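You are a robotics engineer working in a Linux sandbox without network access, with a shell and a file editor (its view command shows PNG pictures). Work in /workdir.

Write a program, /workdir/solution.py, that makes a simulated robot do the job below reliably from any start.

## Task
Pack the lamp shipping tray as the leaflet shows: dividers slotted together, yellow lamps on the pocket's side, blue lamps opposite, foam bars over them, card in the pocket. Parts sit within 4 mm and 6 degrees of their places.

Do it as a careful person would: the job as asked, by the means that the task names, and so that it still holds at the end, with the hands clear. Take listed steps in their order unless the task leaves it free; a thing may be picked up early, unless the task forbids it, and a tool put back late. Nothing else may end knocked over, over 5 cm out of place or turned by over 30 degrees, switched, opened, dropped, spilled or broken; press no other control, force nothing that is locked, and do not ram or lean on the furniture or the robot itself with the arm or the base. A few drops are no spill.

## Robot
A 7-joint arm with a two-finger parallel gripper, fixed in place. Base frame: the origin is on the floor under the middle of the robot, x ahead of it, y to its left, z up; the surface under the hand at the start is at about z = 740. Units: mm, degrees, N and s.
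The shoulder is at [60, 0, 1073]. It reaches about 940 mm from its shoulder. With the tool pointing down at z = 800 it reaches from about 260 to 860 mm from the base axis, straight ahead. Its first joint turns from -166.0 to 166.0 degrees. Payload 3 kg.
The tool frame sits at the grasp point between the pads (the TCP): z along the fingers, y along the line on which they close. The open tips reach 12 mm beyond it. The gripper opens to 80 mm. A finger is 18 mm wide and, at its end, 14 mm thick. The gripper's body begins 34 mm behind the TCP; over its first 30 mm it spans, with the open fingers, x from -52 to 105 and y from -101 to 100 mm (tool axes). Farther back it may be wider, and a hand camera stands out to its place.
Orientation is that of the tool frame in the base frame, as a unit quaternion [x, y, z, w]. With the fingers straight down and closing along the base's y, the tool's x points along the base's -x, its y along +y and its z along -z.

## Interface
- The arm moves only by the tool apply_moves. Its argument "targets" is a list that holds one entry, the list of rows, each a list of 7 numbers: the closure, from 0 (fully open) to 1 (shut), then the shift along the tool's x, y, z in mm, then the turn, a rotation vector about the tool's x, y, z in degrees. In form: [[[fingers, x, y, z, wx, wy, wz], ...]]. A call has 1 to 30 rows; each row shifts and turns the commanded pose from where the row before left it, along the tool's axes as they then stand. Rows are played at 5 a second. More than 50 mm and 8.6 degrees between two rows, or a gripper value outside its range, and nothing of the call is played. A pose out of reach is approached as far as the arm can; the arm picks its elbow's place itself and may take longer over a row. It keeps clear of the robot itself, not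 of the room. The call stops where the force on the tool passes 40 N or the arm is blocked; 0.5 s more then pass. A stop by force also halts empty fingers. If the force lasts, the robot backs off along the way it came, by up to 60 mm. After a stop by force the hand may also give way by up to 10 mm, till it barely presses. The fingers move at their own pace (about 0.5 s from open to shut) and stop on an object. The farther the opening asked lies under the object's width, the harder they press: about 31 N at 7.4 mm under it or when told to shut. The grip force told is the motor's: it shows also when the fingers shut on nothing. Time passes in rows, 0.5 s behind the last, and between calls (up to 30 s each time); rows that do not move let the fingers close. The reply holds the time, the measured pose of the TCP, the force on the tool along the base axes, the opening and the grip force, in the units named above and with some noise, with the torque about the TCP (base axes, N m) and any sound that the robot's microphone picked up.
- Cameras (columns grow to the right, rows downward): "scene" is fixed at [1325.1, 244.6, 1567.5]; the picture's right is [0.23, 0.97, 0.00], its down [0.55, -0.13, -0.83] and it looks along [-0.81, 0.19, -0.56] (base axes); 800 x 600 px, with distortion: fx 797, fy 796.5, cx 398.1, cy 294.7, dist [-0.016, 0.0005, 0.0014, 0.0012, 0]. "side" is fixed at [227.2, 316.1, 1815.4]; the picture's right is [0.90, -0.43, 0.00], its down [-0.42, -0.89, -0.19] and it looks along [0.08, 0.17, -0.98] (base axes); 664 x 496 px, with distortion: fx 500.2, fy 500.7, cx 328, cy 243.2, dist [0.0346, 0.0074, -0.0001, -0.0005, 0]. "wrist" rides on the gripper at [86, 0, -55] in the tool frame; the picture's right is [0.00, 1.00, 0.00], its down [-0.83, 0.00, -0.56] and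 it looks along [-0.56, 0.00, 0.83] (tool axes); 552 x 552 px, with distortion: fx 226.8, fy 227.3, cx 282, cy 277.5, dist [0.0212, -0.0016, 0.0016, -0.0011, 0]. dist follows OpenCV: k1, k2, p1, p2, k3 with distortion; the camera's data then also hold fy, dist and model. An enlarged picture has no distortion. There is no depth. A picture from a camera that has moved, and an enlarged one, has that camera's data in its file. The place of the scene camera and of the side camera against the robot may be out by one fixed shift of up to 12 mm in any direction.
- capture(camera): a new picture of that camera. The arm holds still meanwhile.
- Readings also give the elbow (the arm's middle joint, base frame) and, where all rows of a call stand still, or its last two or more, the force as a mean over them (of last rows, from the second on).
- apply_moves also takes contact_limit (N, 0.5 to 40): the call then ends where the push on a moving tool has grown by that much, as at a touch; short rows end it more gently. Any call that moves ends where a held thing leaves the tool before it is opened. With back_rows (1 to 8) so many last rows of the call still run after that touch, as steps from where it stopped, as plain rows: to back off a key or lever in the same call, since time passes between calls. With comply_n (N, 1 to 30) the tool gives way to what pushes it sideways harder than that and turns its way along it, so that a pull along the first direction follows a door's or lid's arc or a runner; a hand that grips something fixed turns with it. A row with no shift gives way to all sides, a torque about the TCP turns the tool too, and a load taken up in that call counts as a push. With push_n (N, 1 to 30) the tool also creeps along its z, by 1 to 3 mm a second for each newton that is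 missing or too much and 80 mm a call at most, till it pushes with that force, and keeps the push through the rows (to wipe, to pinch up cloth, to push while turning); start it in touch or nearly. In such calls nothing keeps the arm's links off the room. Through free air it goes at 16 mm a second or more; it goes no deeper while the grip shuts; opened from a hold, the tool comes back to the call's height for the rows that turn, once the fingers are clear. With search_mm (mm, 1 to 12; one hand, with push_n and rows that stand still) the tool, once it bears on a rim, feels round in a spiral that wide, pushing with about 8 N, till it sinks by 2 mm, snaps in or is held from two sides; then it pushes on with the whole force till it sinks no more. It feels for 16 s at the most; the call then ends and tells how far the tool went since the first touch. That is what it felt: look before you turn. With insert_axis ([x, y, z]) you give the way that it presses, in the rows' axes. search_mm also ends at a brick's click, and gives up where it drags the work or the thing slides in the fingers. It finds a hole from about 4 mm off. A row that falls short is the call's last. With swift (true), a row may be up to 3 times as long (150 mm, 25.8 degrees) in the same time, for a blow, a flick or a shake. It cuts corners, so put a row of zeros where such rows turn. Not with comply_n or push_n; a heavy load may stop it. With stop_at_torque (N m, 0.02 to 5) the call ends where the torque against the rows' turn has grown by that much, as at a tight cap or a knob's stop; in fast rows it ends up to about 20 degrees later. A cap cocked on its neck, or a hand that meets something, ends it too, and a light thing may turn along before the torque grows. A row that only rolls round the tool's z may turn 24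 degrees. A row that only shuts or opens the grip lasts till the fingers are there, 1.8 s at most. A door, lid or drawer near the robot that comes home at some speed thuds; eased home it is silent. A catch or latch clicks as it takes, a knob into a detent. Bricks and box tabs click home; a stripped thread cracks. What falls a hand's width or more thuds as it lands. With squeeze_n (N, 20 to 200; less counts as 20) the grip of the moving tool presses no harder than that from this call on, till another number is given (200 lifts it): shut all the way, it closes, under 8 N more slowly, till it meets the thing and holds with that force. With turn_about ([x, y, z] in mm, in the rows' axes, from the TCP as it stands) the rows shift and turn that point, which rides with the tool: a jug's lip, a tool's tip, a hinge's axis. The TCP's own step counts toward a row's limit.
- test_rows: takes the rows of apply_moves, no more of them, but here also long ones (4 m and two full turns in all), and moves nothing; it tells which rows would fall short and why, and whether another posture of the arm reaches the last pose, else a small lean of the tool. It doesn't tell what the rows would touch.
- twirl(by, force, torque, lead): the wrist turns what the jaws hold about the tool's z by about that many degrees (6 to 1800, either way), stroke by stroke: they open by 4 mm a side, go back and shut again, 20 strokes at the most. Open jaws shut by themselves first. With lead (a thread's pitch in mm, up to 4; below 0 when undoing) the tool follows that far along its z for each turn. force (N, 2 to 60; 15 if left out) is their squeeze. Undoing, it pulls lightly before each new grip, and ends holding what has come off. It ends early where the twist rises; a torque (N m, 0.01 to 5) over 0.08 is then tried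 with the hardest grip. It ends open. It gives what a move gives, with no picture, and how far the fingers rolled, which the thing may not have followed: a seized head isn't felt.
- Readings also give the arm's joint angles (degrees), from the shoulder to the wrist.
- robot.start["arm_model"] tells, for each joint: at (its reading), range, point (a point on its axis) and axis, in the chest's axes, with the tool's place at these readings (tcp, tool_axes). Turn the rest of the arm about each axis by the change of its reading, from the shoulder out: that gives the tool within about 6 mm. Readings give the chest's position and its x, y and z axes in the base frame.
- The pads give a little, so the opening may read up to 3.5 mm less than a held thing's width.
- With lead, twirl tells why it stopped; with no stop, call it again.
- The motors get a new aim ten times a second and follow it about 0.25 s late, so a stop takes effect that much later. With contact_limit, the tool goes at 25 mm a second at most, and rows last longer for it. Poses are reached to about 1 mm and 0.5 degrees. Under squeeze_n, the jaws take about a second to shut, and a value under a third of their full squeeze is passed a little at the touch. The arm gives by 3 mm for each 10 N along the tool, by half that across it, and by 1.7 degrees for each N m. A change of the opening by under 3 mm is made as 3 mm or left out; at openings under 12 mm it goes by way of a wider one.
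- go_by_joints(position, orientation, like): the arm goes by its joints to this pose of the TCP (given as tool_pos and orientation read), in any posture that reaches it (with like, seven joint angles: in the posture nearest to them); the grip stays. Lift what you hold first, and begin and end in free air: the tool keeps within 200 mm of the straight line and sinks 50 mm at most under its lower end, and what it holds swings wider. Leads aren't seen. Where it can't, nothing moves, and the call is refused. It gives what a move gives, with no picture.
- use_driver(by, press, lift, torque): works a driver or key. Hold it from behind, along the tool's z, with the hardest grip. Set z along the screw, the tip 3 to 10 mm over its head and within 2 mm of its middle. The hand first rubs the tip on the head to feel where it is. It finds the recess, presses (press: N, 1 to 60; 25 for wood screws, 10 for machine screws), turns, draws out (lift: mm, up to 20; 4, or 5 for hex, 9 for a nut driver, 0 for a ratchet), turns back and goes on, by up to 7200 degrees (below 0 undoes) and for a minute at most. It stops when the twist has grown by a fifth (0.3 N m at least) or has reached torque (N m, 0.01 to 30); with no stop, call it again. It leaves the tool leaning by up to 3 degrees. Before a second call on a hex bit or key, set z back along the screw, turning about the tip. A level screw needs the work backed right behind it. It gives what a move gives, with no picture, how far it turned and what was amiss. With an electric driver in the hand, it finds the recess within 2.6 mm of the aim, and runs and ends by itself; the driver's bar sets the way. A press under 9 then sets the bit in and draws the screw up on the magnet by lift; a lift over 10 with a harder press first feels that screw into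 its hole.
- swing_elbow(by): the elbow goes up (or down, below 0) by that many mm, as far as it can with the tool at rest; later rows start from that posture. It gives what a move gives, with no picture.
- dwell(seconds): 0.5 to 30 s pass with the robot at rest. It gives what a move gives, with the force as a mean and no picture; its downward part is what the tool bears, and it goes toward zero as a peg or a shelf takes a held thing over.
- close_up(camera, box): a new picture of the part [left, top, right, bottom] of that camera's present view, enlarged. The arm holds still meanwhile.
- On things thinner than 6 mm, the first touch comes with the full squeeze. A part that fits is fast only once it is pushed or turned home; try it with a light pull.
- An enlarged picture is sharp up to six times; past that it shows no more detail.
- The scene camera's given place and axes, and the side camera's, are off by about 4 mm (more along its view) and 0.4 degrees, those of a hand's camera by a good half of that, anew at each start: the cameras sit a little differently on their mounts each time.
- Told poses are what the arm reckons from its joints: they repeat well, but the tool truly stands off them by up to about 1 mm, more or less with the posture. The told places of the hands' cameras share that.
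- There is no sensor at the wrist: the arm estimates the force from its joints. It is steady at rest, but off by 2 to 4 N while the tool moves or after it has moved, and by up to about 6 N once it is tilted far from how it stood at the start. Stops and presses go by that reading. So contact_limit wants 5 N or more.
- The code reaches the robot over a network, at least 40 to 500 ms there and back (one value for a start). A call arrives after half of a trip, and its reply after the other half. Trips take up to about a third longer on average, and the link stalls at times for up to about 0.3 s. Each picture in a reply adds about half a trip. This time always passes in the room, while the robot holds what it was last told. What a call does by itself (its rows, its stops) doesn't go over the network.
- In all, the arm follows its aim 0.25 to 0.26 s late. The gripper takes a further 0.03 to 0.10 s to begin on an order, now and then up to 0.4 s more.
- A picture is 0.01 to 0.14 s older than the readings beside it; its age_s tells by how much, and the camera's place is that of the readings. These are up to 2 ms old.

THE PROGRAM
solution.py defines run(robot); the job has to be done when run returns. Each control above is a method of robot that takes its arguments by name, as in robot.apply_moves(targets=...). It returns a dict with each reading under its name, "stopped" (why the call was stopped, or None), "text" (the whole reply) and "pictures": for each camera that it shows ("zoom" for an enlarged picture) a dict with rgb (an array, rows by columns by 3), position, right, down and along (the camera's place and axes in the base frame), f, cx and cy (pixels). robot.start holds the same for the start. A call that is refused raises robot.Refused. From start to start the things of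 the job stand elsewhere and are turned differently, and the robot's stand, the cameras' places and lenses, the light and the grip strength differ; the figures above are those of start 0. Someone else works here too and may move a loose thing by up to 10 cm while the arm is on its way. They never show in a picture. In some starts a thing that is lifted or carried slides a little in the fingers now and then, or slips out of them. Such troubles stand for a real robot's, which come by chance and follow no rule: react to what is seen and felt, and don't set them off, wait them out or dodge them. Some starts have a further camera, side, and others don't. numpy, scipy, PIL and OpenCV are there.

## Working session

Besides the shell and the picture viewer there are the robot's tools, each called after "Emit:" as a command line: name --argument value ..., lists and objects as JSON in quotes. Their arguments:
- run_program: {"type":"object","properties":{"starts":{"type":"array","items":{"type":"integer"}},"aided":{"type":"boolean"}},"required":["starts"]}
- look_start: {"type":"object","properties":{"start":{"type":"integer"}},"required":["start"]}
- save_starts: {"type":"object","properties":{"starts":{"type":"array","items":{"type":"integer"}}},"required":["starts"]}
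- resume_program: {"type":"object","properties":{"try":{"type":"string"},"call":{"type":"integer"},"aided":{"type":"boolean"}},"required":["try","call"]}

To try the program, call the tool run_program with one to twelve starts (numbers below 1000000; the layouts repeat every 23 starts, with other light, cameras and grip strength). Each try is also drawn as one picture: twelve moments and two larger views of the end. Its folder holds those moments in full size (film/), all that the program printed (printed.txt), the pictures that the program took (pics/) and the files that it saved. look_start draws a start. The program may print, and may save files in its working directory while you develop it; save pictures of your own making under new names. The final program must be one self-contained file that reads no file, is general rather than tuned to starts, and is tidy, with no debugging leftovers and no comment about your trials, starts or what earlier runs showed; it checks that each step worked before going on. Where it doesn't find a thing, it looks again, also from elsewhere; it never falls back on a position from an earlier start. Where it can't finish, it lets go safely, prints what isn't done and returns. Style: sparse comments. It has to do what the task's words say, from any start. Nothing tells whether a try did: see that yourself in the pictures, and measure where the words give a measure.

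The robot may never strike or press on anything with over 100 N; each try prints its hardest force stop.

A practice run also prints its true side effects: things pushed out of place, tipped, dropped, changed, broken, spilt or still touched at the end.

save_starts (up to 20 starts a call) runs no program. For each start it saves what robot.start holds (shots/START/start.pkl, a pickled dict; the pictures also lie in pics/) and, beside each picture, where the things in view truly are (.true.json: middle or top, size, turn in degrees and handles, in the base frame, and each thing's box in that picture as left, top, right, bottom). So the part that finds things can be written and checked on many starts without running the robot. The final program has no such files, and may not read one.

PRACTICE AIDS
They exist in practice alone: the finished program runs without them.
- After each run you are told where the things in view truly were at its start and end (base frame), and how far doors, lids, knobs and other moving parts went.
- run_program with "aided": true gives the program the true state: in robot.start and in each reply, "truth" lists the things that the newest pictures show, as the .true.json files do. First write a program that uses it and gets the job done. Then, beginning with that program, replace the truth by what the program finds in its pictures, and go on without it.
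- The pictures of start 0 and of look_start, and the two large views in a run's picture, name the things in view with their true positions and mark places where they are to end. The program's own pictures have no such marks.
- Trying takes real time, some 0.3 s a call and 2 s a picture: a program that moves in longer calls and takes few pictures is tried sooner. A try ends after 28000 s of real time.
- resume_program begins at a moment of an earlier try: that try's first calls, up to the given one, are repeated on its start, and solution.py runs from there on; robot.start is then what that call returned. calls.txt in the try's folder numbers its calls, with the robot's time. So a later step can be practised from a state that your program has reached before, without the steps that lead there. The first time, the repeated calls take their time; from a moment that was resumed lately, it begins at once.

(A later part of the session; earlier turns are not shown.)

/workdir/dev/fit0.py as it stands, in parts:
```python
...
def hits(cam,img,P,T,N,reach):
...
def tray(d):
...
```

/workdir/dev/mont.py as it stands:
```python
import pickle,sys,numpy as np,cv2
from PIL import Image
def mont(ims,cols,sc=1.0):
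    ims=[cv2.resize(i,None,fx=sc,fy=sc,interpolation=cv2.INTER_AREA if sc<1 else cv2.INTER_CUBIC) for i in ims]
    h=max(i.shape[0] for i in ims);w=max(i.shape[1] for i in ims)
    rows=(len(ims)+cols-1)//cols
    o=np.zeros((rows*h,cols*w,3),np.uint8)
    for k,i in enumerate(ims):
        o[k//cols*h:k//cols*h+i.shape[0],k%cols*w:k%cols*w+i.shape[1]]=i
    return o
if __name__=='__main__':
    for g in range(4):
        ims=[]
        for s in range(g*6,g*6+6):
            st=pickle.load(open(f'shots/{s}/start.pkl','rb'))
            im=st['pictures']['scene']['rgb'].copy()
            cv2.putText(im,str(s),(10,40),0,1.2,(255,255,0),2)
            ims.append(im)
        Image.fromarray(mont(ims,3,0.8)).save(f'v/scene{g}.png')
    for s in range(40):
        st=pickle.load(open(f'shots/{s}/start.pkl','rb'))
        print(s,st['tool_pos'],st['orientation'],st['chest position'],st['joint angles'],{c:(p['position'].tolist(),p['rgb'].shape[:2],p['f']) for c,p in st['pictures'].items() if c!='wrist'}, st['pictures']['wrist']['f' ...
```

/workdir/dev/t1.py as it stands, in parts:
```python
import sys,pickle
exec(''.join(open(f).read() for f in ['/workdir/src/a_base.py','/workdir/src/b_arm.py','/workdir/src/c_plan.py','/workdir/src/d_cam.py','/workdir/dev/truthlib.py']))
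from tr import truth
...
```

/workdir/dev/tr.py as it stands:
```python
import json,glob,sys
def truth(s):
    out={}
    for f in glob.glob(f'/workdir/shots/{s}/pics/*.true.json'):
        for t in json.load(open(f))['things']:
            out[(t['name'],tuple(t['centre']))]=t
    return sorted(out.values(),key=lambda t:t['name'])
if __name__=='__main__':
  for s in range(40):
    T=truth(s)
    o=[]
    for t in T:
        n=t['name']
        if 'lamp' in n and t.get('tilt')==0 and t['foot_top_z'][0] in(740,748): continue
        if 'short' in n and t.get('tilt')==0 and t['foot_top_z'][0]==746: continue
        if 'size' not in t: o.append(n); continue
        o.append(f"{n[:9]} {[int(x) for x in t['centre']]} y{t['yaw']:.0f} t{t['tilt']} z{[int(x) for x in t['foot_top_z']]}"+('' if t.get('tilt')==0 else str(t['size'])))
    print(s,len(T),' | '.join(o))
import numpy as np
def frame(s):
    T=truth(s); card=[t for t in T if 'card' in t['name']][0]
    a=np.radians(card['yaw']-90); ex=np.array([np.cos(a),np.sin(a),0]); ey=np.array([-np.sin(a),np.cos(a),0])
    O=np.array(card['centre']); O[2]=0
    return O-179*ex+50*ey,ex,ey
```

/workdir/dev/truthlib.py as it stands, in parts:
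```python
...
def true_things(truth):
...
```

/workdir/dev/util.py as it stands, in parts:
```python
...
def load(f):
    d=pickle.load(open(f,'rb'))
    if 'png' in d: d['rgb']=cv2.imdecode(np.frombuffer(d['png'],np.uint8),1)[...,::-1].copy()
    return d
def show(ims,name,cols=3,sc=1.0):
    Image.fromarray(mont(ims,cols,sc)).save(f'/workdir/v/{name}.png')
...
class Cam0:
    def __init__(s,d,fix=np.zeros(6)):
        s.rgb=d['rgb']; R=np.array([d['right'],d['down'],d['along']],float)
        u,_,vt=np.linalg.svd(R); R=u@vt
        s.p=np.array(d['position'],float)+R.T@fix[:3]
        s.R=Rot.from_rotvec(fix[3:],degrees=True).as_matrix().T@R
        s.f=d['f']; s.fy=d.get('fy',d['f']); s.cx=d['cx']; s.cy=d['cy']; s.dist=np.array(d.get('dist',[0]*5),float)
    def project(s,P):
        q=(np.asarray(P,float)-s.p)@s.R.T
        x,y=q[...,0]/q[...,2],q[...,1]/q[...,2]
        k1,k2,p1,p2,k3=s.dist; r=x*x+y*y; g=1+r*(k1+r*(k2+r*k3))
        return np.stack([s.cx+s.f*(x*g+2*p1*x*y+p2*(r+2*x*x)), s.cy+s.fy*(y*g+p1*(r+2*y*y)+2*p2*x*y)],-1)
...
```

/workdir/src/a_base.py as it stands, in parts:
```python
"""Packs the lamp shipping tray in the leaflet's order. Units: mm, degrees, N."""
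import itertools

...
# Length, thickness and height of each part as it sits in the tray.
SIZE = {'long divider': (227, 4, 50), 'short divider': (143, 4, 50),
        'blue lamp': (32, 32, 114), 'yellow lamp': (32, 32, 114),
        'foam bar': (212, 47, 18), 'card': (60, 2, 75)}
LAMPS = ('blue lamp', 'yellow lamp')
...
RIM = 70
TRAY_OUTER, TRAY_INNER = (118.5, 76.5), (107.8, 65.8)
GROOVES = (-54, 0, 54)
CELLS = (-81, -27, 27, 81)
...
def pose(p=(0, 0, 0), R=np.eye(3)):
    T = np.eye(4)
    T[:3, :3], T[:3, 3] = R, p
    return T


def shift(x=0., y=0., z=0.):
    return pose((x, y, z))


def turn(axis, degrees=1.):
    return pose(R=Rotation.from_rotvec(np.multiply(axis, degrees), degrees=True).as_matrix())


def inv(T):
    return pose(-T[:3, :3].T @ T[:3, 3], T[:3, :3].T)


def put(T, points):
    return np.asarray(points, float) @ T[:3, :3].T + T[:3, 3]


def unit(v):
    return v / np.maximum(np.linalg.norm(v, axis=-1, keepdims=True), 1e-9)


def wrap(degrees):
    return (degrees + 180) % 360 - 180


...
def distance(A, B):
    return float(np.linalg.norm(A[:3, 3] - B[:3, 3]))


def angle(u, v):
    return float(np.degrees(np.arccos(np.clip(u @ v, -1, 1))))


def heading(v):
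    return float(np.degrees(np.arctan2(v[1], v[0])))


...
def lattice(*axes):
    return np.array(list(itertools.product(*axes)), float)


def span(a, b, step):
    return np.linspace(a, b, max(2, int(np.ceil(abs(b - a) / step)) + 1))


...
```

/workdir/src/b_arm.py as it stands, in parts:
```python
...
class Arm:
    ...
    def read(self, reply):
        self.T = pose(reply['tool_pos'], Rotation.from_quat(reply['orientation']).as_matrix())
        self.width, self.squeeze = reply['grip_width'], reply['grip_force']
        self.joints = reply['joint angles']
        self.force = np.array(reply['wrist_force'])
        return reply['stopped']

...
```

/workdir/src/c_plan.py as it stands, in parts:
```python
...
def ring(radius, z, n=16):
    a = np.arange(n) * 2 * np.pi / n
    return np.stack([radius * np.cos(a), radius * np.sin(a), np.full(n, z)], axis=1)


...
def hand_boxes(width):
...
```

```bash
cd /workdir/dev; cat > cal2.py <<'E'
from fit0 import *
import glob,sys
from tr import frame
def calib(run,s):
    ds=[load(f) for f in sorted(glob.glob(f'/workdir/runs/{run}/p*_cal.pkl'))]
    fs=[d['rgb'][...,0].astype(np.float32)-d['rgb'][...,2] for d in ds]
    O,ex,ey=frame(s)
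    x=np.array([O[0],O[1],810,np.degrees(np.arctan2(ex[1],ex[0])),0,0,0,0,0,0],float)
    E=tray([118.5,76.5,107.8,65.8,5.5])
    def model(x):
        R=Rot.from_euler('z',x[3],degrees=True).as_matrix()
        return E[:,:3]@R.T+x[:3],E[:,3:6]@R.T,E[:,6:]@R.T
    for reach in(10,6,3,2):
        H=[hits(Cam0(d,x[4:10]),f,*model(x),reach) for d,f in zip(ds,fs)]
        def res(x,sep=False):
            P=model(x)[0]
            r=[np.sum((Cam0(d,x[4:10]).project(P[ok])-h[ok])*n[ok],1) for d,(h,n,ok) in zip(ds,H)]
            return r if sep else np.concatenate(r)
        x=least_squares(res,x,loss='cauchy',f_scale=.5).x
    print(run,(x-[O[0],O[1],810,np.degrees(np.arctan2(ex[1],ex[0])),0,0,0,0,0,0]).round(2),[round(float(np.median(abs(r))),2) for r in res(x,True)])
    np.save(f'/workdir/runs/{run}/cal.npy',x)
    return x
if __name__=='__main__':
    for r in sorted(glob.glob('/workdir/runs/00[789]*')):
        calib(r.split('/')[-1],int(r.split('start')[1]))
E
python3 cal2.py; python3 - <<'E'
from util import *
import glob
fs=sorted(glob.glob('/workdir/runs/009_start9/p00*.pkl'))
show([load(fs[i])['rgb'] for i in range(6)],'a',3,1)
E
```

```text
007_start0 [ 0.45 -0.43  0.36 -0.41  1.45 -1.03  0.52  0.07 -0.09  0.26] [0.14, 0.23, 0.12, 0.42, 0.31]
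008_start0 [ 0.35 -0.24  0.11 -0.62  2.07 -1.17  0.72  0.03 -0.27  0.39] [0.28, 0.29, 0.24, 0.3, 0.21]
008_start2 [ 0.22  0.4   0.14 -0.17 -0.31  1.53  0.17  0.19 -0.13  0.3 ] [0.2, 0.22, 0.24, 0.12, 0.28]
009_start11 [-0.41  0.29  0.37 -0.12  0.51  2.58 -1.42 -0.06 -0.19  0.36] [0.27, 0.19, 0.39, 0.17, 0.28]
009_start4 [-0.12 -0.74  0.42 -0.28  1.57  1.25 -0.62 -0.13 -0.08  0.43] [0.26, 0.28, 0.19, 0.24, 0.22]
009_start5 [-0.45 -0.09 -0.02  0.11 -4.25 -1.86  2.02 -0.23  0.22 -0.03] [0.23, 0.19, 0.14, 0.24, 0.17]
009_start6 [ 1.45 -0.84  0.08  0.71  0.62  0.75 -0.86  0.03  0.46 -0.56] [0.24, 0.27, 0.26, 0.78, 0.26]
009_start7 [ 0.49  0.15  0.71 -0.41 -0.21  3.18  0.19 -0.09 -0.25  0.14] [0.72, 0.51, 0.26, 0.23, 0.24]
009_start9 [ 0.01 -0.01  0.38 -0.1   0.06  0.82  2.21  0.03  0.06  0.06] [0.14, 0.18, 0.11, 0.21, 0.16]
```

View /workdir/v/a.png

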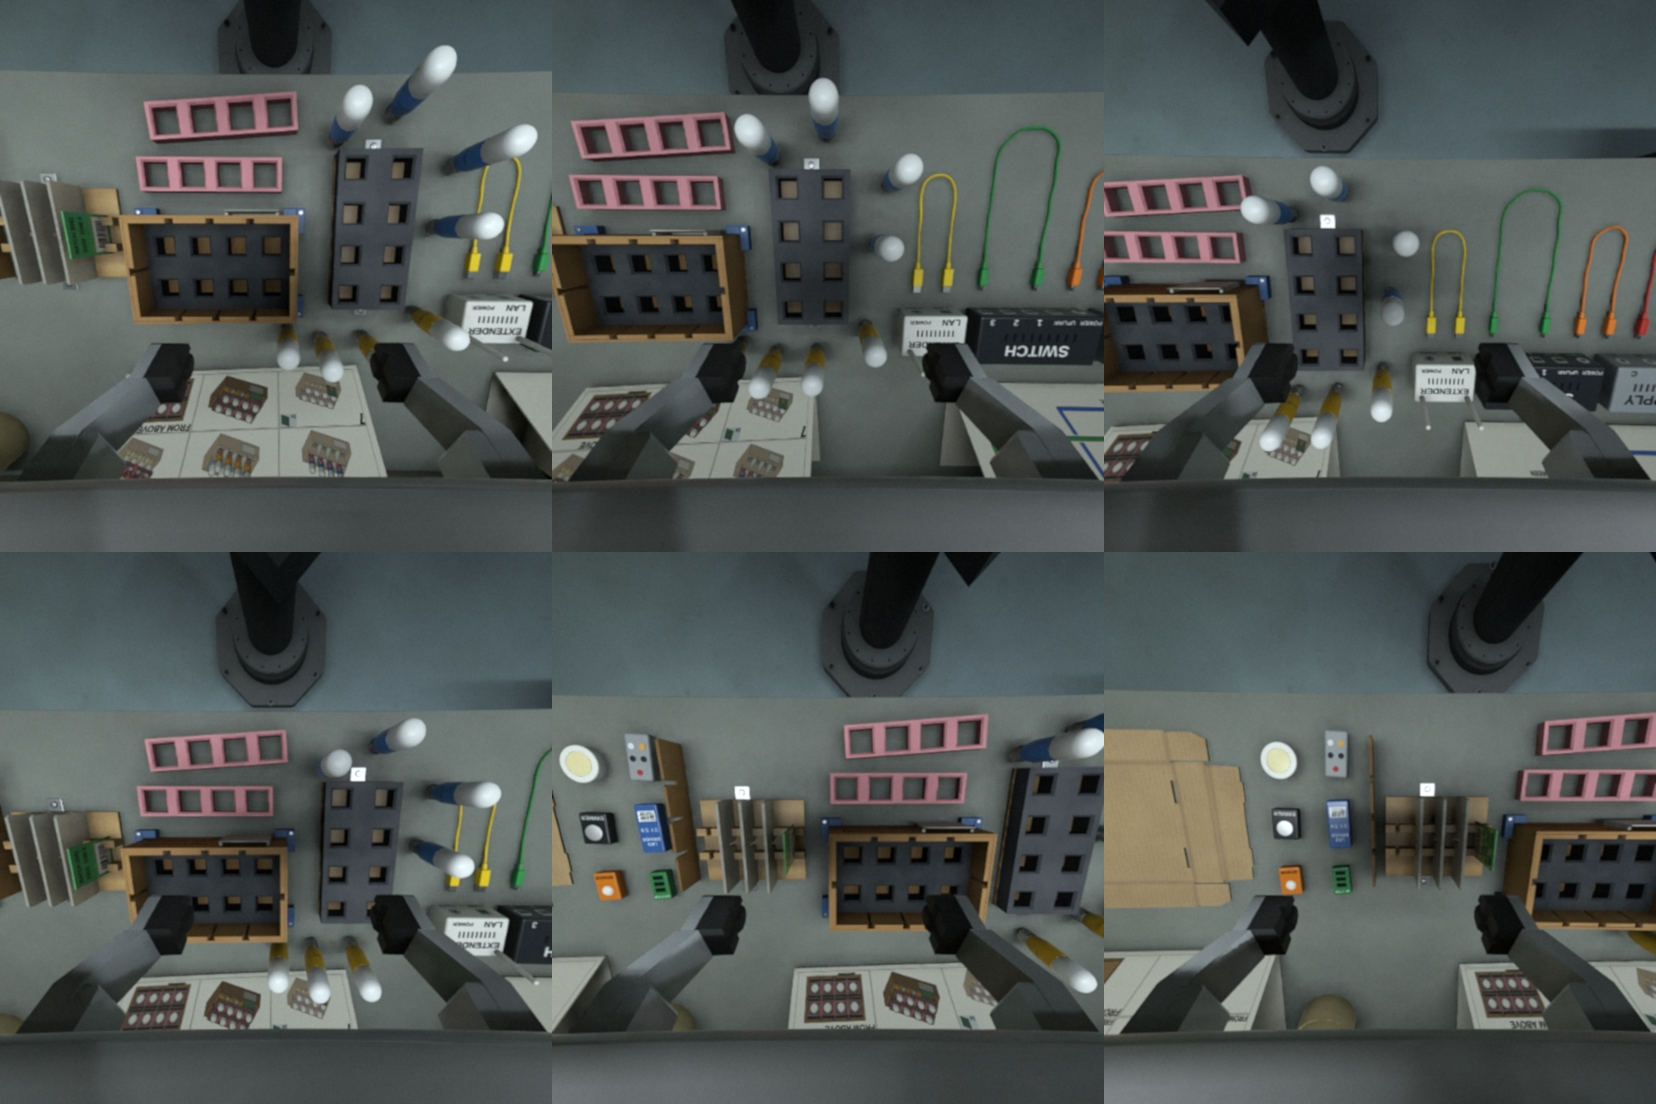

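```bash
cd /workdir/dev; cat > m1.py <<'E'
from util import *
import glob
from tr import frame
def cam(run,f): return Cam0(load(f),np.load(f'/workdir/runs/{run}/cal.npy')[4:10])
run='009_start9'; O,ex,ey=frame(9)
ims=[]
# lamp held in the hand / standing: rectify in the plane through its axis facing the camera
fs=sorted(glob.glob(f'/workdir/runs/{run}/p*hand_*lamp.pkl'))
for f in (fs[0],fs[5]):
    d=load(f); c=cam(run,f); R=Rot.from_quat(d['orientation']).as_matrix(); p=np.array(d['tool_pos'])
    ims.append(cv2.resize(d['rgb'],(600,600)))
f='/workdir/runs/009_start9/p004_wide.pkl'
fs=sorted(glob.glob(f'/workdir/runs/{run}/p*_cal.pkl'))
fs=sorted(glob.glob(f'/workdir/runs/{run}/p*low_*.pkl'))
for i in (0,1,4,12): ims.append(cv2.resize(load(fs[i])['rgb'],(600,600)))
show(ims,'a',3,.85)
E
python3 m1.py; ls /workdir/runs/005_start8/*.pkl | xargs -n1 basename | tr '\n' ' '
```

```text
frame.pkl hand0.pkl hand1.pkl hand2.pkl hand3.pkl hand4.pkl ld.pkl ld2.pkl lean.pkl lean2.pkl pocket0.pkl pocket1.pkl rack0.pkl stand0.pkl stand1.pkl wide.pkl z0.pkl z1.pkl z2.pkl z3.pkl z4.pkl z5.pkl 
```

View /workdir/v/a.png

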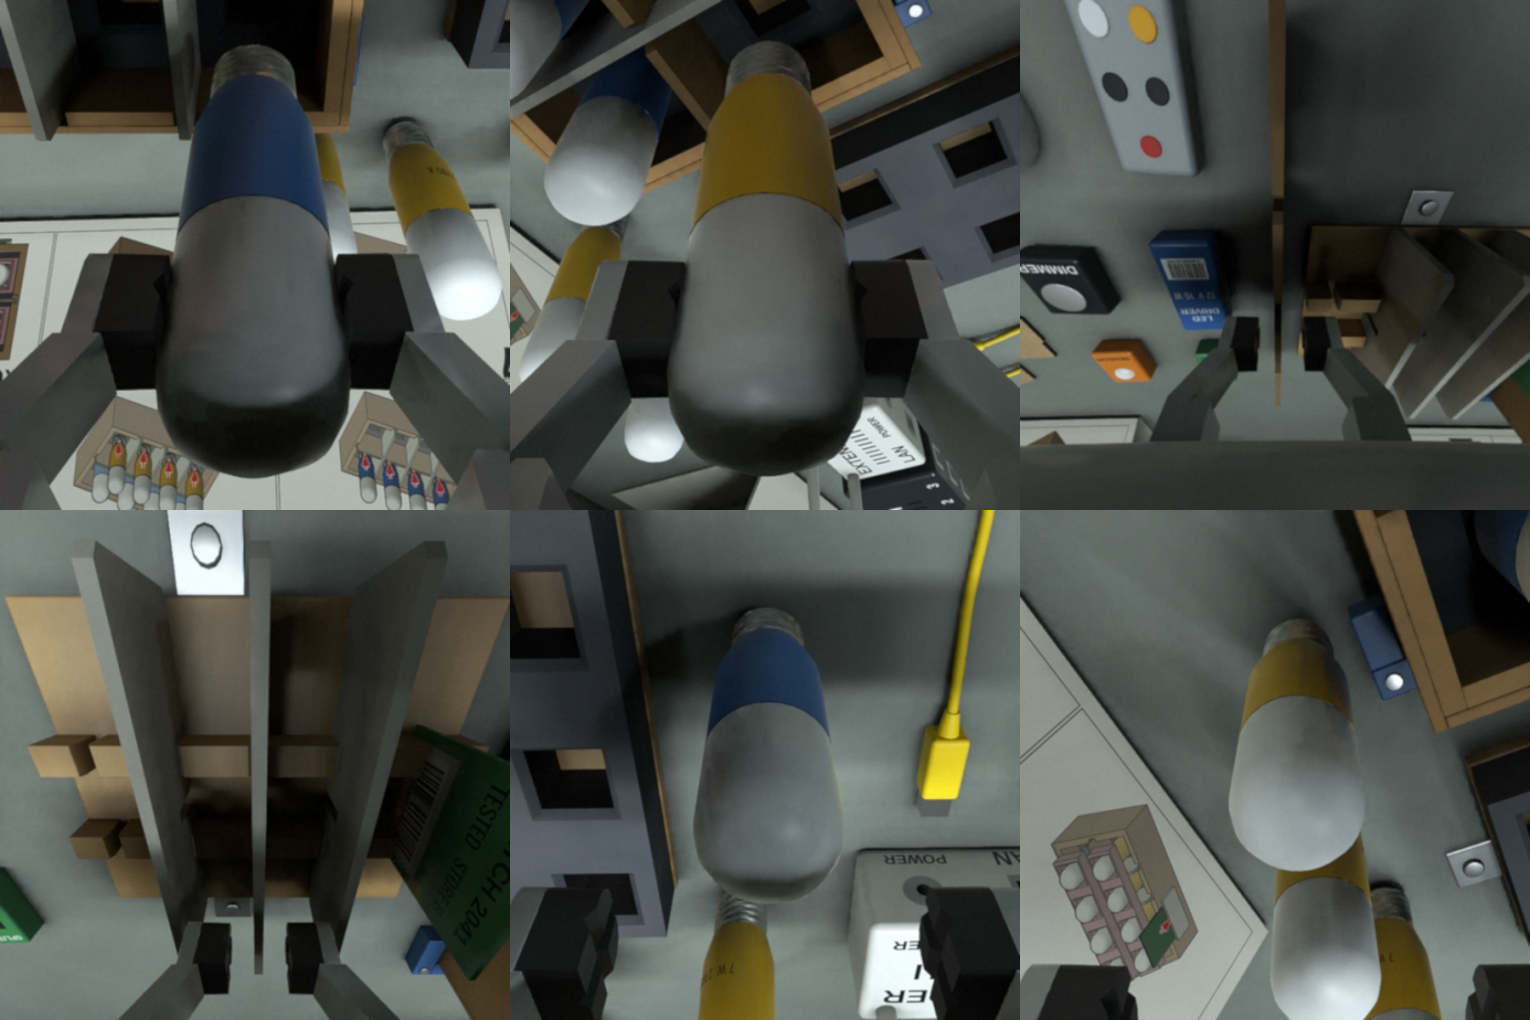

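```bash
cd /workdir; cat > src/d_cam.py <<'E'


# ---------------------------------------------------------------- pictures

# Hue, its tolerance, and the least and most strength of colour, all against the bench's grey.
HUES = {'wood': (-56, 17, .2, 1.15), 'yellow': (-80, 11, .7, 9), 'pink': (12, 30, .16, 9),
        'blue': (138, 24, .3, 9), 'green': (-141, 30, .2, 9)}
COLOURS = (*HUES, 'white', 'grey', 'dark', 'bench')


def ramp(x, zero, one):
    return np.clip((x - zero) / (one - zero), 0, 1)


def blur(image, sigma):
    return cv2.GaussianBlur(image, (0, 0), sigma)


class Camera:
    """What is learnt of a camera: the correction to its told pose and the bench's colour in it."""

    def __init__(self):
        self.mount, self.grey = np.zeros(6), np.full(3, 100.)


class View:
    def __init__(self, picture, camera, tool=None, width=80.):
        self.rgb, self.camera = picture['rgb'], camera
        u, _, vt = np.linalg.svd(np.transpose([picture[k] for k in ('right', 'down', 'along')]))
        self.told = pose(picture['position'], u @ vt)
        self.f = np.array([picture['f'], picture.get('fy', picture['f'])])
        self.centre = np.array([picture['cx'], picture['cy']])
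        self.dist = picture.get('dist')
        self.size = np.array(self.rgb.shape[1::-1])
        self.open = np.ones(self.rgb.shape[:2], np.uint8)
        self.edge_maps = {}
        if tool is not None:
            for box in hand_boxes(width)[5:] + [[-1.], [1.]]:
                self.open[self.outline(put(tool, lattice(*box.T)))] = 0
            self.open[self.outline(put(tool, lattice((-22, 23), span(-100, 100, 20), (-44, -33))))] = 0

    @property
    def T(self):
        return self.told @ shift(*self.camera.mount[:3]) @ turn(self.camera.mount[3:])

    @property
    def eye(self):
        return self.T[:3, 3]

    def pixels(self, q):
        """Pixels of points given in the camera's frame."""
        depth = np.maximum(q[..., 2], 1e-3)
        x, y = np.clip(q[..., 0] / depth, -2.5, 2.5), np.clip(q[..., 1] / depth, -2.5, 2.5)
        if self.dist is not None:
            k1, k2, p1, p2, _ = self.dist
            r = x * x + y * y
            g = 1 + r * (k1 + r * k2)
            x, y = (x * g + 2 * p1 * x * y + p2 * (r + 2 * x * x),
                    y * g + 2 * p2 * x * y + p1 * (r + 2 * y * y))
        return np.stack([x, y], axis=-1) * self.f.astype(q.dtype) + self.centre.astype(q.dtype)

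    def project(self, points):
        return self.pixels(put(inv(self.T), points))

    def locate(self, uv):
        """Rows and columns of the pixels, and which of them show the room."""
        u, v = np.moveaxis(np.clip(uv + .5, 0, self.size - 1).astype(np.int32), -1, 0)
        inside = (u > 2) & (v > 2) & (u < self.size[0] - 3) & (v < self.size[1] - 3)
        return v, u, inside & (self.open[v, u] > 0)

    def outline(self, points):
        mask = np.zeros_like(self.open)
        cv2.fillConvexPoly(mask, cv2.convexHull(np.round(self.project(points)).astype(np.int32)), 1)
        return mask > 0

    @functools.cached_property
    def logs(self):
        return np.log((self.rgb / self.camera.grey + .06).astype(np.float32) / 1.06)

    @functools.cached_property
    def colours(self):
        red, light, blue = np.moveaxis(blur(self.logs, .9), -1, 0)
        hue, strength = np.degrees(np.arctan2(blue - light, red - light)), np.hypot(red - light, blue - light)
        maps = [ramp(abs(wrap(hue - h)), 1.3 * spread, .7 * spread) * ramp(strength, .7 * least, 1.2 * least)
                * ramp(strength, 1.2 * most, .9 * most) for h, spread, least, most in HUES.values()]
        plain = ramp(strength, .24, .14)
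        maps += [plain * ramp(light, .1, .45), plain * ramp(light, -1.7, -1.2),
                 ramp(strength, .45, .3) * ramp(light, -.3, -.6),
                 ramp(strength, .16, .09) * ramp(light, -1.1, -.8) * ramp(light, .5, .35)]
        return np.stack(maps, axis=-1)

    def edges(self, sigma):
        """Twice the direction of the edges near each pixel, as a vector of length 1 on a clear one."""
        sigma = 1.3 ** np.round(np.log(max(sigma, .9)) / np.log(1.3))
        if sigma not in self.edge_maps:
            self.edge_maps[sigma] = blur(self.thin_edges, sigma) * np.float32(2.5 * sigma)
        return self.edge_maps[sigma]

    @functools.cached_property
    def thin_edges(self):
        smooth = blur(self.logs, float(np.clip(self.f[0] / 400, .7, 1.6)))
        mean = smooth.mean(axis=2, keepdims=True)
        smooth = np.concatenate([mean, .9 * (smooth - mean)], axis=2)
        gx, gy = (cv2.Sobel(smooth, -1, *order, scale=1 / 8) for order in ((1, 0), (0, 1)))
        double = np.stack([(gx * gx - gy * gy).sum(axis=2), 2 * (gx * gy).sum(axis=2)], axis=-1)
        strength = np.sqrt(np.linalg.norm(double, axis=2))
        across = np.arctan2(double[..., 1], double[..., 0]) / 2
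        v, u = np.indices(strength.shape, np.float32)
        sides = [cv2.remap(strength, u + s * np.cos(across), v + s * np.sin(across), cv2.INTER_LINEAR)
                 for s in (-1, 1)]
        bend = np.maximum(2 * strength - sides[0] - sides[1], 1e-6)
        crest = np.maximum(0, 1 - abs(sides[1] - sides[0]) / (2 * bend))
        floor = max(.004, 1.5 * np.median(strength))
        weight = crest * ramp(strength, floor, 3.5 * floor) * cv2.erode(self.open, np.ones((3, 3)))
        return (unit(double) * weight[..., None]).astype(np.float32)

    def discount(self, colour, points):
        """Takes a thing that is known already out of the map of its colour."""
        near = cv2.dilate(self.outline(points).astype(np.uint8), np.ones((3, 3))) > 0
        self.colours[near, COLOURS.index(colour)] = 0
E
sed -i 's/^import itertools/import functools\nimport itertools/' src/a_base.py
cat > dev/lib.py <<'E'
import sys,glob,pickle,time,os
sys.path.insert(0,'/workdir/dev')
for f in sorted(glob.glob('/workdir/src/*.py'))+['/workdir/dev/truthlib.py']:
    exec(compile(open(f).read(),f,'exec'))
from util import load,show
from tr import truth,frame
np.set_printoptions(suppress=True,linewidth=200,precision=2)
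def toolof(d): return pose(d['tool_pos'],Rotation.from_quat(d['orientation']).as_matrix())
def view(f,cam):
    d=load(f); v=View(d,cam,toolof(d),d['grip']) if d['rgb'].shape[1]==552 else View(d,cam); v.d=d; v.name=f; return v
def pics(run,pat): return sorted(glob.glob(f'/workdir/runs/{run}/p*{pat}*.pkl'))
def trueT(s):
    O,ex,ey=frame(s); return pose([O[0],O[1],740],np.array([ex,ey,Z]).T)
def rough_cam(run):
    cam=Camera(); s=int(run.split('start')[1]); B=trueT(s)
    if os.path.exists(f'/workdir/runs/{run}/cal.npy'): cam.mount[:]=np.load(f'/workdir/runs/{run}/cal.npy')[4:10]
    px=[]
    for f in pics(run,'wide')[:6]:
        v=view(f,cam); r,c,ok=v.locate(v.project(put(B,lattice(span(-400,400,10),span(-260,140,10),[0])))); px.append(v.rgb[r[ok],c[ok]])
    cam.grey=np.median(np.vstack(px),0); return cam
PAL=np.array([(150,90,30),(255,230,0),(255,90,170),(0,80,255),(0,200,0),(255,255,255),(0,0,0),(0,0,0),(90,110,110)],float)
def paint(v): return (np.clip(v.colours@PAL,0,255)*np.where(v.open,1,.3)[...,None]).astype(np.uint8)
def edgeim(v,s=1):
    e=v.edges(s); m=np.clip(np.linalg.norm(e,axis=2),0,1); h=(np.arctan2(e[...,1],e[...,0])%(2*np.pi))/(2*np.pi)*179
    return cv2.cvtColor(np.stack([h,np.full_like(h,200),m*255],-1).astype(np.uint8),cv2.COLOR_HSV2RGB)
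E
cd dev; python3 - <<'E'
from lib import *
ims=[]
for run,pat,i in (('009_start9','wide',4),('008_start0','wide',0),('009_start5','hand_short',0),('009_start11','low_short',0)):
    cam=rough_cam(run); v=view(pics(run,pat)[i],cam); print(cam.grey)
    ims+=[v.rgb,paint(v),edgeim(v)]
show([ims[i] for i in (0,3,6,9,1,4,7,10,2,5,8,11)],'a',4,.75)
E
```

```text
[80. 83. 80.]
[89.  78.  66.5]
[75. 73. 65.]
[67. 67. 63.]
```

View /workdir/v/a.png

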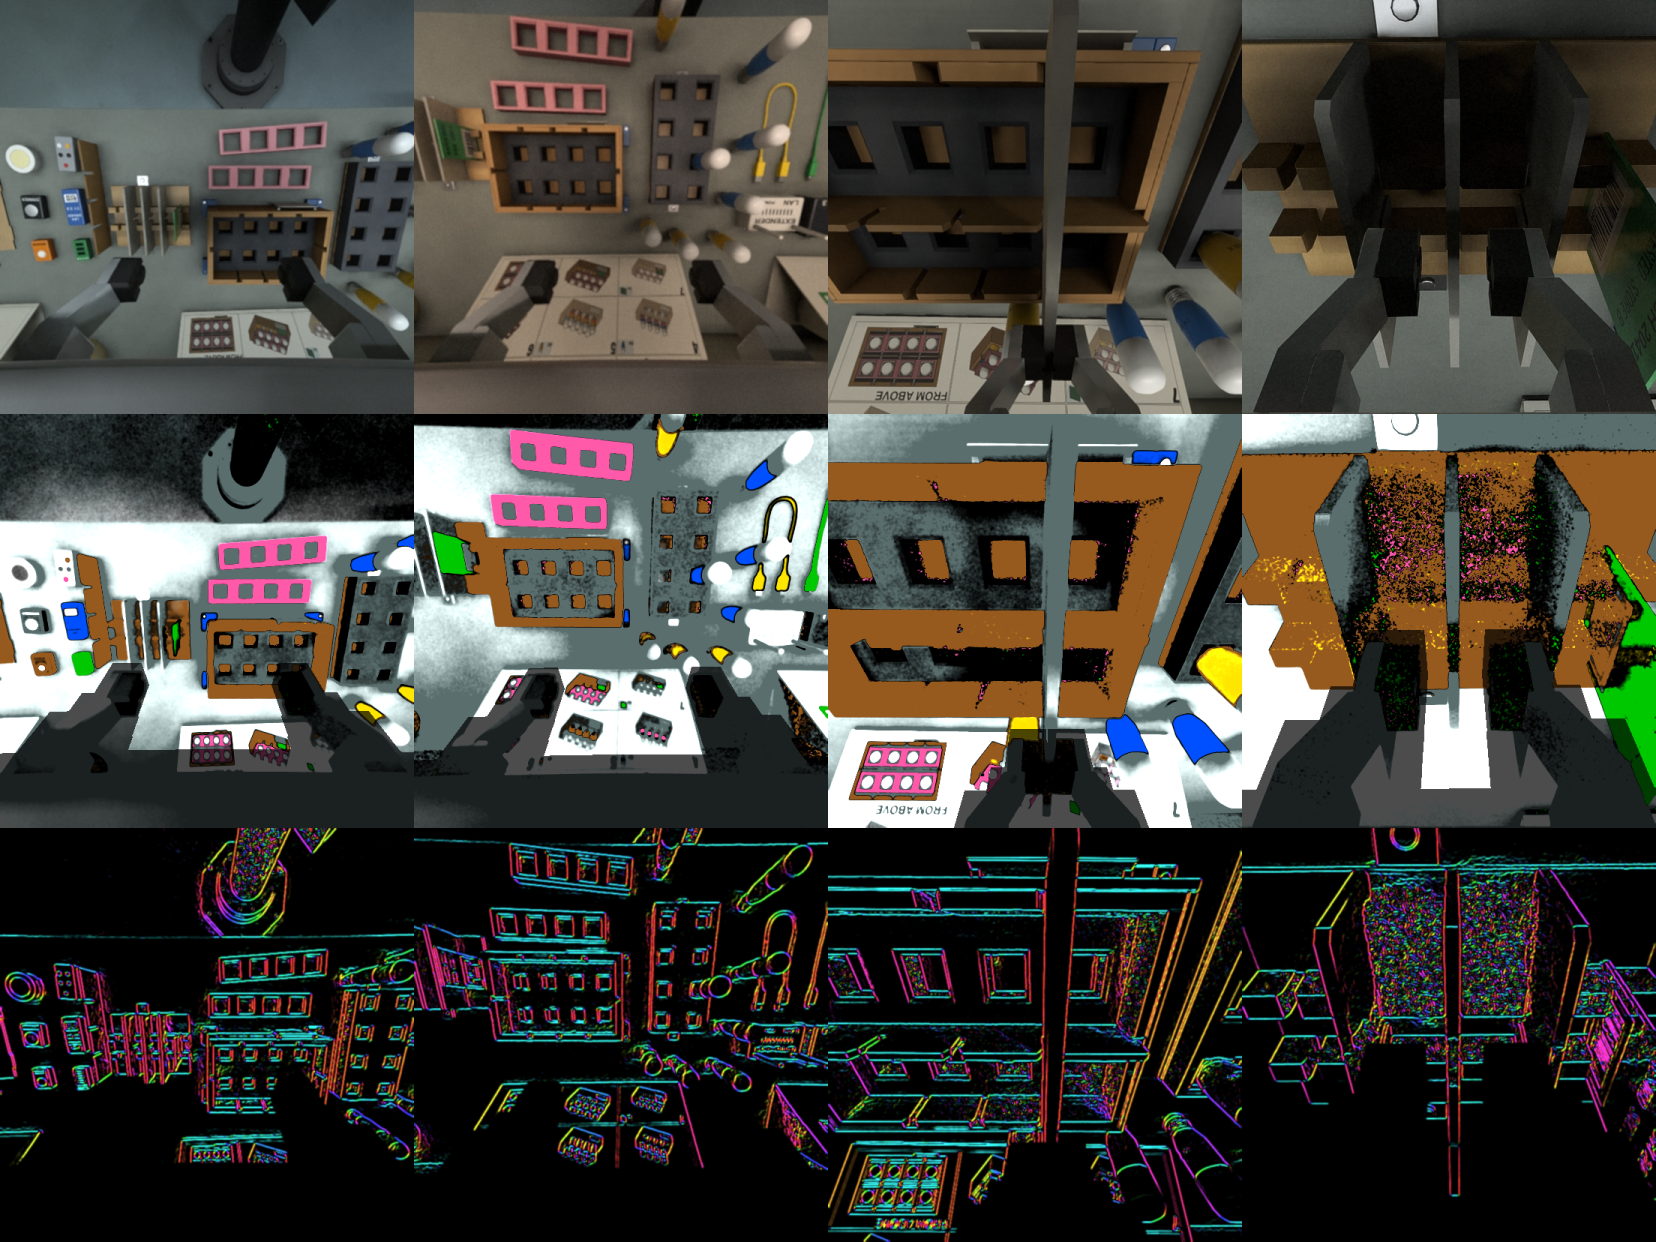

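```bash
cd /workdir; python3 - <<'E'
s=open('src/d_cam.py').read()
s=s.replace("""            self.open[self.outline(put(tool, lattice((-22, 23), span(-100, 100, 20), (-44, -33))))] = 0
""","""            body = lattice([23], span(-100, 100, 20), (-60, -33))
            self.open[self.outline(put(tool, body))] = 0
""")
s=s.replace("""    @functools.cached_property
    def logs(self):
        return np.log((self.rgb / self.camera.grey + .06).astype(np.float32) / 1.06)
""","""    def logs(self, floor):
        return np.log((self.rgb / self.camera.grey + floor).astype(np.float32) / (1 + floor))
""")
s=s.replace("blur(self.logs, .9)","blur(self.logs(.05), .9)").replace("blur(self.logs, float","blur(self.logs(.14), float")
s=s.replace("COLOURS = (*HUES, 'white', 'grey', 'dark', 'bench')","COLOURS = (*HUES, 'white', 'grey', 'dark')")
s=s.replace("""        maps += [plain * ramp(light, .1, .45), plain * ramp(light, -1.7, -1.2),
                 ramp(strength, .45, .3) * ramp(light, -.3, -.6),
                 ramp(strength, .16, .09) * ramp(light, -1.1, -.8) * ramp(light, .5, .35)]
""","""        maps += [plain * ramp(light, 0, .3), plain * ramp(light, -1.9, -1.3),
                 ramp(strength, .45, .3) * ramp(light, -.35, -.65)]
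""")
open('src/d_cam.py','w').write(s)
E
cat > src/e_fit.py <<'E'


# ---------------------------------------------------------------- what things look like

def line(a, b, normals=(Z, Z), step=8., weight=1.):
    """Samples of an edge: point, direction, the normals of its two faces, and weight."""
    a, b = np.array(a, float), np.array(b, float)
    n = max(1, round(np.linalg.norm(b - a) / step))
    return [np.r_[a + (b - a) * (k + .5) / n, unit(b - a), *normals, weight] for k in range(n)]


def loop(points, normal=Z, **options):
    return [row for a, b in zip(points, np.roll(points, -1, axis=0))
            for row in line(a, b, (normal, normal), **options)]


def rectangle(x, y, z, half_x, half_y):
    return np.array([(x + i * half_x, y + j * half_y, z) for i, j in ((-1, -1), (1, -1), (1, 1), (-1, 1))])


def prism(outline, axis, depth, step=8., across=1.):
    """The edges of a flat shape, given anticlockwise about the axis, and of its thickness."""
    outline = np.array(outline, float)
    ends = np.roll(outline, -1, axis=0)
    outward = unit(np.cross(ends - outline, axis))
    rows, half = [], axis * depth / 2
    for k, (a, b) in enumerate(zip(outline, ends)):
        for side in (-1, 1):
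            rows += line(a + side * half, b + side * half, (outward[k], side * axis), step)
        rows += line(a - half, a + half, (outward[k - 1], outward[k]), step, across)
    return rows


def patch(points, normal, colour, weight):
    """Surface points that should show a colour, or with a weight below 0 should not."""
    points = np.reshape(points, (-1, 3))
    normals = np.broadcast_to(normal, points.shape)
    return [np.r_[p, n, COLOURS.index(colour), weight / len(points)] for p, n in zip(points, normals)]


def rim_points(x, y, z, half_x, half_y, step=20.):
    return np.array(loop(rectangle(x, y, z, half_x, half_y), step=step))[:, :3]


class Shape:
    def __init__(self, colour, lines, patches):
        self.colour, self.lines, self.patches = colour, np.array(lines), np.array(patches)

    def lines_seen(self, eye):
        rays = unit(eye - self.lines[:, :3])
        facing = np.maximum(*(np.sum(rays * self.lines[:, k:k + 3], axis=1) for k in (6, 9)))
        return self.lines[facing > .03]


class LampShape(Shape):
    PROFILE = np.array([(-55, 12.3), (-36, 12.6), (-28, 14.5), (-18, 15.9), (13, 16), (44, 16),
                        (49, 15.1), (53, 12.8), (56, 8.7), (57, 4)])
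    BAND = (-35, 13)

    def __init__(self, colour):
        def surface(*heights):
            return np.vstack([ring(np.interp(z, *self.PROFILE.T), z, 8) for z in heights])

        band, cap, screw = surface(-29, -19, -9, 0, 9), surface(18, 30, 42), surface(-50, -41)
        rings = [row for z in self.BAND for a, b in itertools.pairwise(
                     np.resize(ring(np.interp(z, *self.PROFILE.T), z, 20), (21, 3)))
                 for row in line(a, b, [unit((a + b) * [1, 1, 0])] * 2)]
        super().__init__(colour, rings,
                         [row for points, name, weight in ((band, colour, 1), (cap, colour, -.6), (cap, 'grey', .3),
                                                           (screw, colour, -.25))
                          for row in patch(points, unit(points * [1, 1, 0]), name, weight)])

    def lines_seen(self, eye):
        """The rings of the coloured band, and the outline as it is seen from the eye."""
        z = np.r_[span(-54, 42, 6), 46, 49, 51.5, 53.5, 55, 56.2]
        r, slope = np.interp(z, *self.PROFILE.T), np.gradient(np.interp(z, *self.PROFILE.T), z)
        cos = (r + slope * (eye[2] - z)) / max(np.hypot(*eye[:2]), 1e-3)
        rows = []
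        for side in (-1, 1):
            a = np.arctan2(eye[1], eye[0]) + side * np.arccos(np.clip(cos, -1, 1))
            points = np.stack([r * np.cos(a), r * np.sin(a), z], axis=1)
            points = points[:np.count_nonzero(abs(cos) < 1) + 1] if abs(cos[0]) < 1 else points[:0]
            rows += [row for p, q in itertools.pairwise(points) for row in line(p, q, step=6)]
        return np.vstack([super().lines_seen(eye), *rows])


def plate_shape(kind, colour):
    length, thick, height = SIZE[kind]
    x, z, cut = length / 2, height / 2, 0 if kind == 'card' else 3
    slots = {'long divider': GROOVES, 'short divider': (0,), 'card': ()}[kind]
    notch = [(5.2, 0), (2.75, -5), (2.75, -26), (-2.75, -26), (-2.75, -5), (-5.2, 0)]
    upper = [(x, z - cut), (x - cut, z), *[(s + dx, z + dz) for s in slots[::-1] for dx, dz in notch],
             (cut - x, z), (-x, z - cut)]
    outline = np.array(list(dict.fromkeys(upper + [(-x, cut - z), (cut - x, -z), (x - cut, -z), (x, cut - z)])))
    outline = outline * (-1 if kind == 'short divider' else 1)
    face = lattice(span(10 - x, x - 10, 27) if kind == 'card' else np.arange(-x + 8, x, 18), [0], span(8 - z, z - 8, 17))
    face = face[[all(abs(p[0] - s) > 6 for s in slots) for p in face]]
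    around = rim_points(0, 0, 0, x + 6, z + 6)[:, [0, 2, 1]]
    patches = [row for side in (-1, 1) for row in patch(face + side * thick / 2 * Y, side * Y, colour, 1)
               + patch(around, side * Y, colour, -.2 if colour == 'grey' else -.7)]
    patches += patch(lattice(np.arange(-x + 8, x, 18), [0], [z]), Z, colour, .15)
    return Shape(colour, prism(np.insert(outline, 1, 0, axis=1), -Y, thick, across=3), patches)


def bar_shape():
    lines = prism(rectangle(0, 0, 0, 106, 23.5), Z, 18)
    patches = []
    for side in (-1, 1):
        for x in CELLS:
            lines += loop(rectangle(x, 0, 9 * side, 20, 20), side * Z, step=10, weight=.6)
        solid = np.vstack([rim_points(0, 0, 9 * side, 103, 21), lattice(GROOVES, (-10, 0, 10), [9 * side])])
        patches += (patch(solid, side * Z, 'pink', 1) + patch(lattice(CELLS, [0], [0]), side * Z, 'pink', -.3)
                    + patch(rim_points(0, 0, 0, 116, 34), side * Z, 'pink', -.6)
                    + patch(lattice(span(-100, 100, 25), [23.5 * side], [0]), side * Y, 'pink', .3))
    return Shape('pink', lines, patches)


def tray_shape():
    (ox, oy), (ix, iy) = TRAY_OUTER, TRAY_INNER
    lines = loop(rectangle(0, 0, RIM, ox, oy), step=5)
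    for side in (-1, 1):
        for x in CELLS:
            lines += line((x - 19, side * iy, RIM), (x + 19, side * iy, RIM), step=5)
        for y in (-35, 35):
            lines += line((side * ix, y - 26, RIM), (side * ix, y + 26, RIM), step=5)
    walls = [row for side in (-1, 1)
             for row in patch(lattice(span(-105, 105, 35), [side * oy], (30, 55)), side * Y, 'wood', .3)
             + patch(lattice([side * ox], span(-60, 60, 30), (30, 55)), side * X, 'wood', .2)]
    return Shape('wood', lines,
                 walls + patch(rim_points(0, 0, RIM, ox - 5, oy - 5, 30), Z, 'wood', 1)
                 + patch(lattice((-54, 0, 54), (-12, 0, 12), [45]), Z, 'dark', .7)
                 + patch(lattice((-54, 0, 54), (-12, 0, 12), [45]), Z, 'wood', -.5)
                 + patch(rim_points(0, 0, 0, ox + 25, oy + 30, 40), Z, 'wood', -.4))


def pocket_shape():
    return Shape('grey', line((-91, -83, 62.5), (-19, -83, 62.5), step=3)
                 + line((-91, -85, 62), (-19, -85, 62), step=3),
                 patch(lattice(span(-85, -25, 10), [-82.5], (35, 45, 55)), -Y, 'grey', 1))


def slab_shape(half_x, half_y, z, colour, holes=()):
    lines = loop(rectangle(0, 0, z, half_x, half_y))
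    for x, y in holes:
        lines += loop(rectangle(x, y, z, 17.5, 17.5), step=12)
    return Shape(colour, lines, patch(rim_points(0, 0, z, half_x - 8, half_y - 8), Z, colour, 1)
                 + patch(rim_points(0, 0, 0, half_x + 14, half_y + 14), Z, colour, -.8))


LEAFLET_LEAN = turn(X, 60)
RACK_HOLES = lattice((-33.5, 33.5), (-96, -32, 32, 96))
STAND_SLOTS = (-66, -33, 0, 33, 66)


def leaflet_shape():
    def leaning(points):
        return put(LEAFLET_LEAN, points)

    normal = LEAFLET_LEAN[:3, 2]
    return Shape('white', loop(leaning(rectangle(0, 148.5, 0, 210, 148.5)), normal, step=12),
                 patch(leaning(rim_points(0, 148.5, 0, 202, 140, 30)), normal, 'white', 1)
                 + patch(leaning(rim_points(0, 148.5, 0, 224, 162, 30)), normal, 'white', -1))


SHAPES = {'long divider': plate_shape('long divider', 'wood'), 'card': plate_shape('card', 'green'),
          'short divider': plate_shape('short divider', 'grey'), 'foam bar': bar_shape(),
          'blue lamp': LampShape('blue'), 'yellow lamp': LampShape('yellow'),
          'tray': tray_shape(), 'pocket': pocket_shape(), 'leaflet': leaflet_shape(),
          'stand': slab_shape(84.5, 70, 6, 'wood'), 'rack': slab_shape(59.5, 128, 30, 'dark', RACK_HOLES)}


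# ---------------------------------------------------------------- fitting shapes to pictures

RANDOM = np.random.default_rng(0)


def in_camera(view, poses, vectors, points=True):
    C = (inv(view.T) @ poses).astype(np.float32)
    turned = vectors.astype(np.float32) @ C[:, :3, :3].transpose(0, 2, 1)
    return turned + C[:, None, :3, 3] if points else turned


def colour_score(shape, views, poses):
    """About 1 where the shape's colours are seen as they should be."""
    if len(poses) > 8000:
        return np.concatenate([colour_score(shape, views, part) for part in np.array_split(poses, 4)])
    P = shape.patches
    colour, weight = P[:, 6].astype(int), P[:, 7].astype(np.float32)
    total, most = 0, .25
    for view in views:
        q, normals = in_camera(view, poses, P[:, :3]), in_camera(view, poses, P[:, 3:6], False)
        v, u, seen = view.locate(view.pixels(q))
        counts = seen * ramp(-np.einsum('ijk,ijk->ij', normals, unit(q)), .02, .3)
        total = total + (view.colours[v, u, colour] * counts) @ weight
        most = most + counts @ np.maximum(weight, 0)
    return total / most


def edge_score(lines, views, poses, slack):
    """The share of the lines, one set for each view, that have an edge within slack mm."""
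    total, most = 0, 3.
    for L, view in zip(lines, views):
        if not len(L):
            continue
        q = in_camera(view, poses, L[:, :3])
        uv = view.pixels(q)
        along = view.pixels(q + in_camera(view, poses, L[:, 3:6], False)) - uv
        scale = view.f[0] / np.maximum(q[..., 2], 30)
        length = np.maximum(np.linalg.norm(along, axis=-1), 1e-6)
        dx, dy = along[..., 0] / length, along[..., 1] / length
        found = cv2.remap(view.edges(slack * np.median(scale)), uv, None, cv2.INTER_LINEAR)
        support = np.maximum(found[..., 0] * (dy * dy - dx * dx) - 2 * found[..., 1] * dx * dy, 0)
        counts = view.locate(uv)[2] * np.minimum(1, 1.5 * length / scale) * L[:, 12]
        total, most = total + (1.3 * np.tanh(support) * counts).sum(axis=1), most + counts.sum(axis=1)
    return total / most


def moves(steps):
    """Poses from rows of shift and rotation vector."""
    T = np.tile(np.eye(4), (len(steps), 1, 1))
    T[:, :3, :3], T[:, :3, 3] = Rotation.from_rotvec(steps[:, 3:], degrees=True).as_matrix(), steps[:, :3]
    return T


def climb(score, start, spread, rounds):
    """Maximises a score of rows of numbers by drawing ever closer round the best ones."""
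    free = np.flatnonzero(spread)
    best, mean, cover = start, start[free], np.diag(np.square(spread[free]))
    for _ in range(rounds):
        rows = np.tile(best, (40 + 25 * len(free), 1))
        rows[1:, free] = RANDOM.multivariate_normal(mean, cover, len(rows) - 1)
        elite = rows[np.argsort(-score(rows))[:6 + 2 * len(free)]]
        best, mean = elite[0], elite[:len(elite) // 2, free].mean(axis=0)
        cover = .8 * np.atleast_2d(np.cov(elite[:, free].T)) + .12 * cover
    return best


class Fit:
    def __init__(self, T, colour, edges):
        self.T, self.colour, self.edges = T, colour, edges
        self.score = edges + .5 * colour


def judge(kind, views, T, slack=.4):
    shape = SHAPES[kind]
    lines = [shape.lines_seen(put(inv(T), view.eye)) for view in views]
    return Fit(T, float(colour_score(shape, views, T[None])[0]),
               float(np.ravel(edge_score(lines, views, T[None], slack))[0]))


def fit(kind, views, T, spread, frame=None, slacks=(2.5, 1., .3), doubt=.002):
    """Fits a shape near T. Spread: how far it may shift along and turn about the frame's axes."""
    shape, spread = SHAPES[kind], np.array(spread, float)
    frame = shift(*T[:3, 3]) if frame is None else frame
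    row, rest = np.zeros(6), inv(frame) @ T
    for k, slack in enumerate(slacks):
        now = frame @ moves(row[None])[0] @ rest
        lines = [shape.lines_seen(put(inv(now), view.eye)) for view in views]

        def score(rows):
            poses = frame @ moves(rows) @ rest
            value = edge_score(lines, views, poses, slack) - doubt * np.sum((rows / (spread + 1e-9)) ** 2, axis=1)
            return value + .6 * colour_score(shape, views, poses) if k < len(slacks) - 1 else value

        row = climb(score, row, spread * (1 if k == 0 else min(1, 1.2 * slacks[k - 1] / spread[:3].max())),
                    3 + np.count_nonzero(spread))
    return judge(kind, views, frame @ moves(row[None])[0] @ rest)
E
cat >> dev/lib.py <<'E'
def overlay(v,items,sc=1.):
    im=cv2.resize(np.clip(255*(v.rgb/255.)**.7,0,255).astype(np.uint8),None,fx=sc,fy=sc,interpolation=cv2.INTER_CUBIC)
    for kind,T in items:
        L=SHAPES[kind].lines_seen(put(inv(T),v.eye))
        if not len(L): continue
        a=v.project(put(T,L[:,:3]-.8*L[:,3:6])); b=v.project(put(T,L[:,:3]+.8*L[:,3:6]))
        for p,q in zip(a,b): cv2.line(im,tuple((((p+.5)*sc-.5)*16).astype(int)),tuple((((q+.5)*sc-.5)*16).astype(int)),(255,0,0) if 'lamp' not in kind else (255,0,255),1,cv2.LINE_AA,4)
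    return im
def tthings(v): return true_things(v.d['truth'])
def rel(B,T):
    D=inv(B)@T; return np.r_[D[:3,3],heading(D[:3,0]),angle(D[:3,2],Z)]
E
cd dev; python3 - <<'E'
from lib import *
ims=[]
run='009_start9'; cam=rough_cam(run)
for pat,i,kind in (('hand_blue',0,'blue lamp'),('low_yellow',1,'yellow lamp'),('post_short',0,'long divider'),('low_short',0,'short divider'),('pre_foam',0,'foam bar'),('pre_short',0,'card')):
    v=view(pics(run,pat)[i],cam); tool=toolof(v.d)
    t=min([t for t in tthings(v) if t.kind==kind],key=lambda t:distance(t.T,tool))
    t0=time.time(); f=fit(kind,[v],t.T,(2,2,0,0,0,0 if 'lamp' in kind else 1)); print(kind,f.T[:3,3]-t.T[:3,3],f.colour,f.edges,time.time()-t0)
    ims.append(overlay(v,[(kind,f.T)],1.0))
show(ims,'a',3,1)
E
```

```text
blue lamp [0.78 1.2  0.  ] 0.44204944372177124 0.5963717390221306 0.13359713554382324
yellow lamp [-0.14  0.87  0.  ] 0.2501063048839569 0.5030659246062789 0.11628866195678711
long divider [-0.2   0.84  0.  ] 0.4906775951385498 0.5708298255317581 0.12331986427307129
short divider [0.93 1.71 0.  ] 0.30632925033569336 0.5515017367705718 0.10086655616760254
foam bar [0.73 0.06 0.  ] 0.7519999742507935 0.6604917118141346 0.12029504776000977
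card [-0.51  0.79  0.  ] 0.4318482279777527 0.5465211343058752 0.10391354560852051
```

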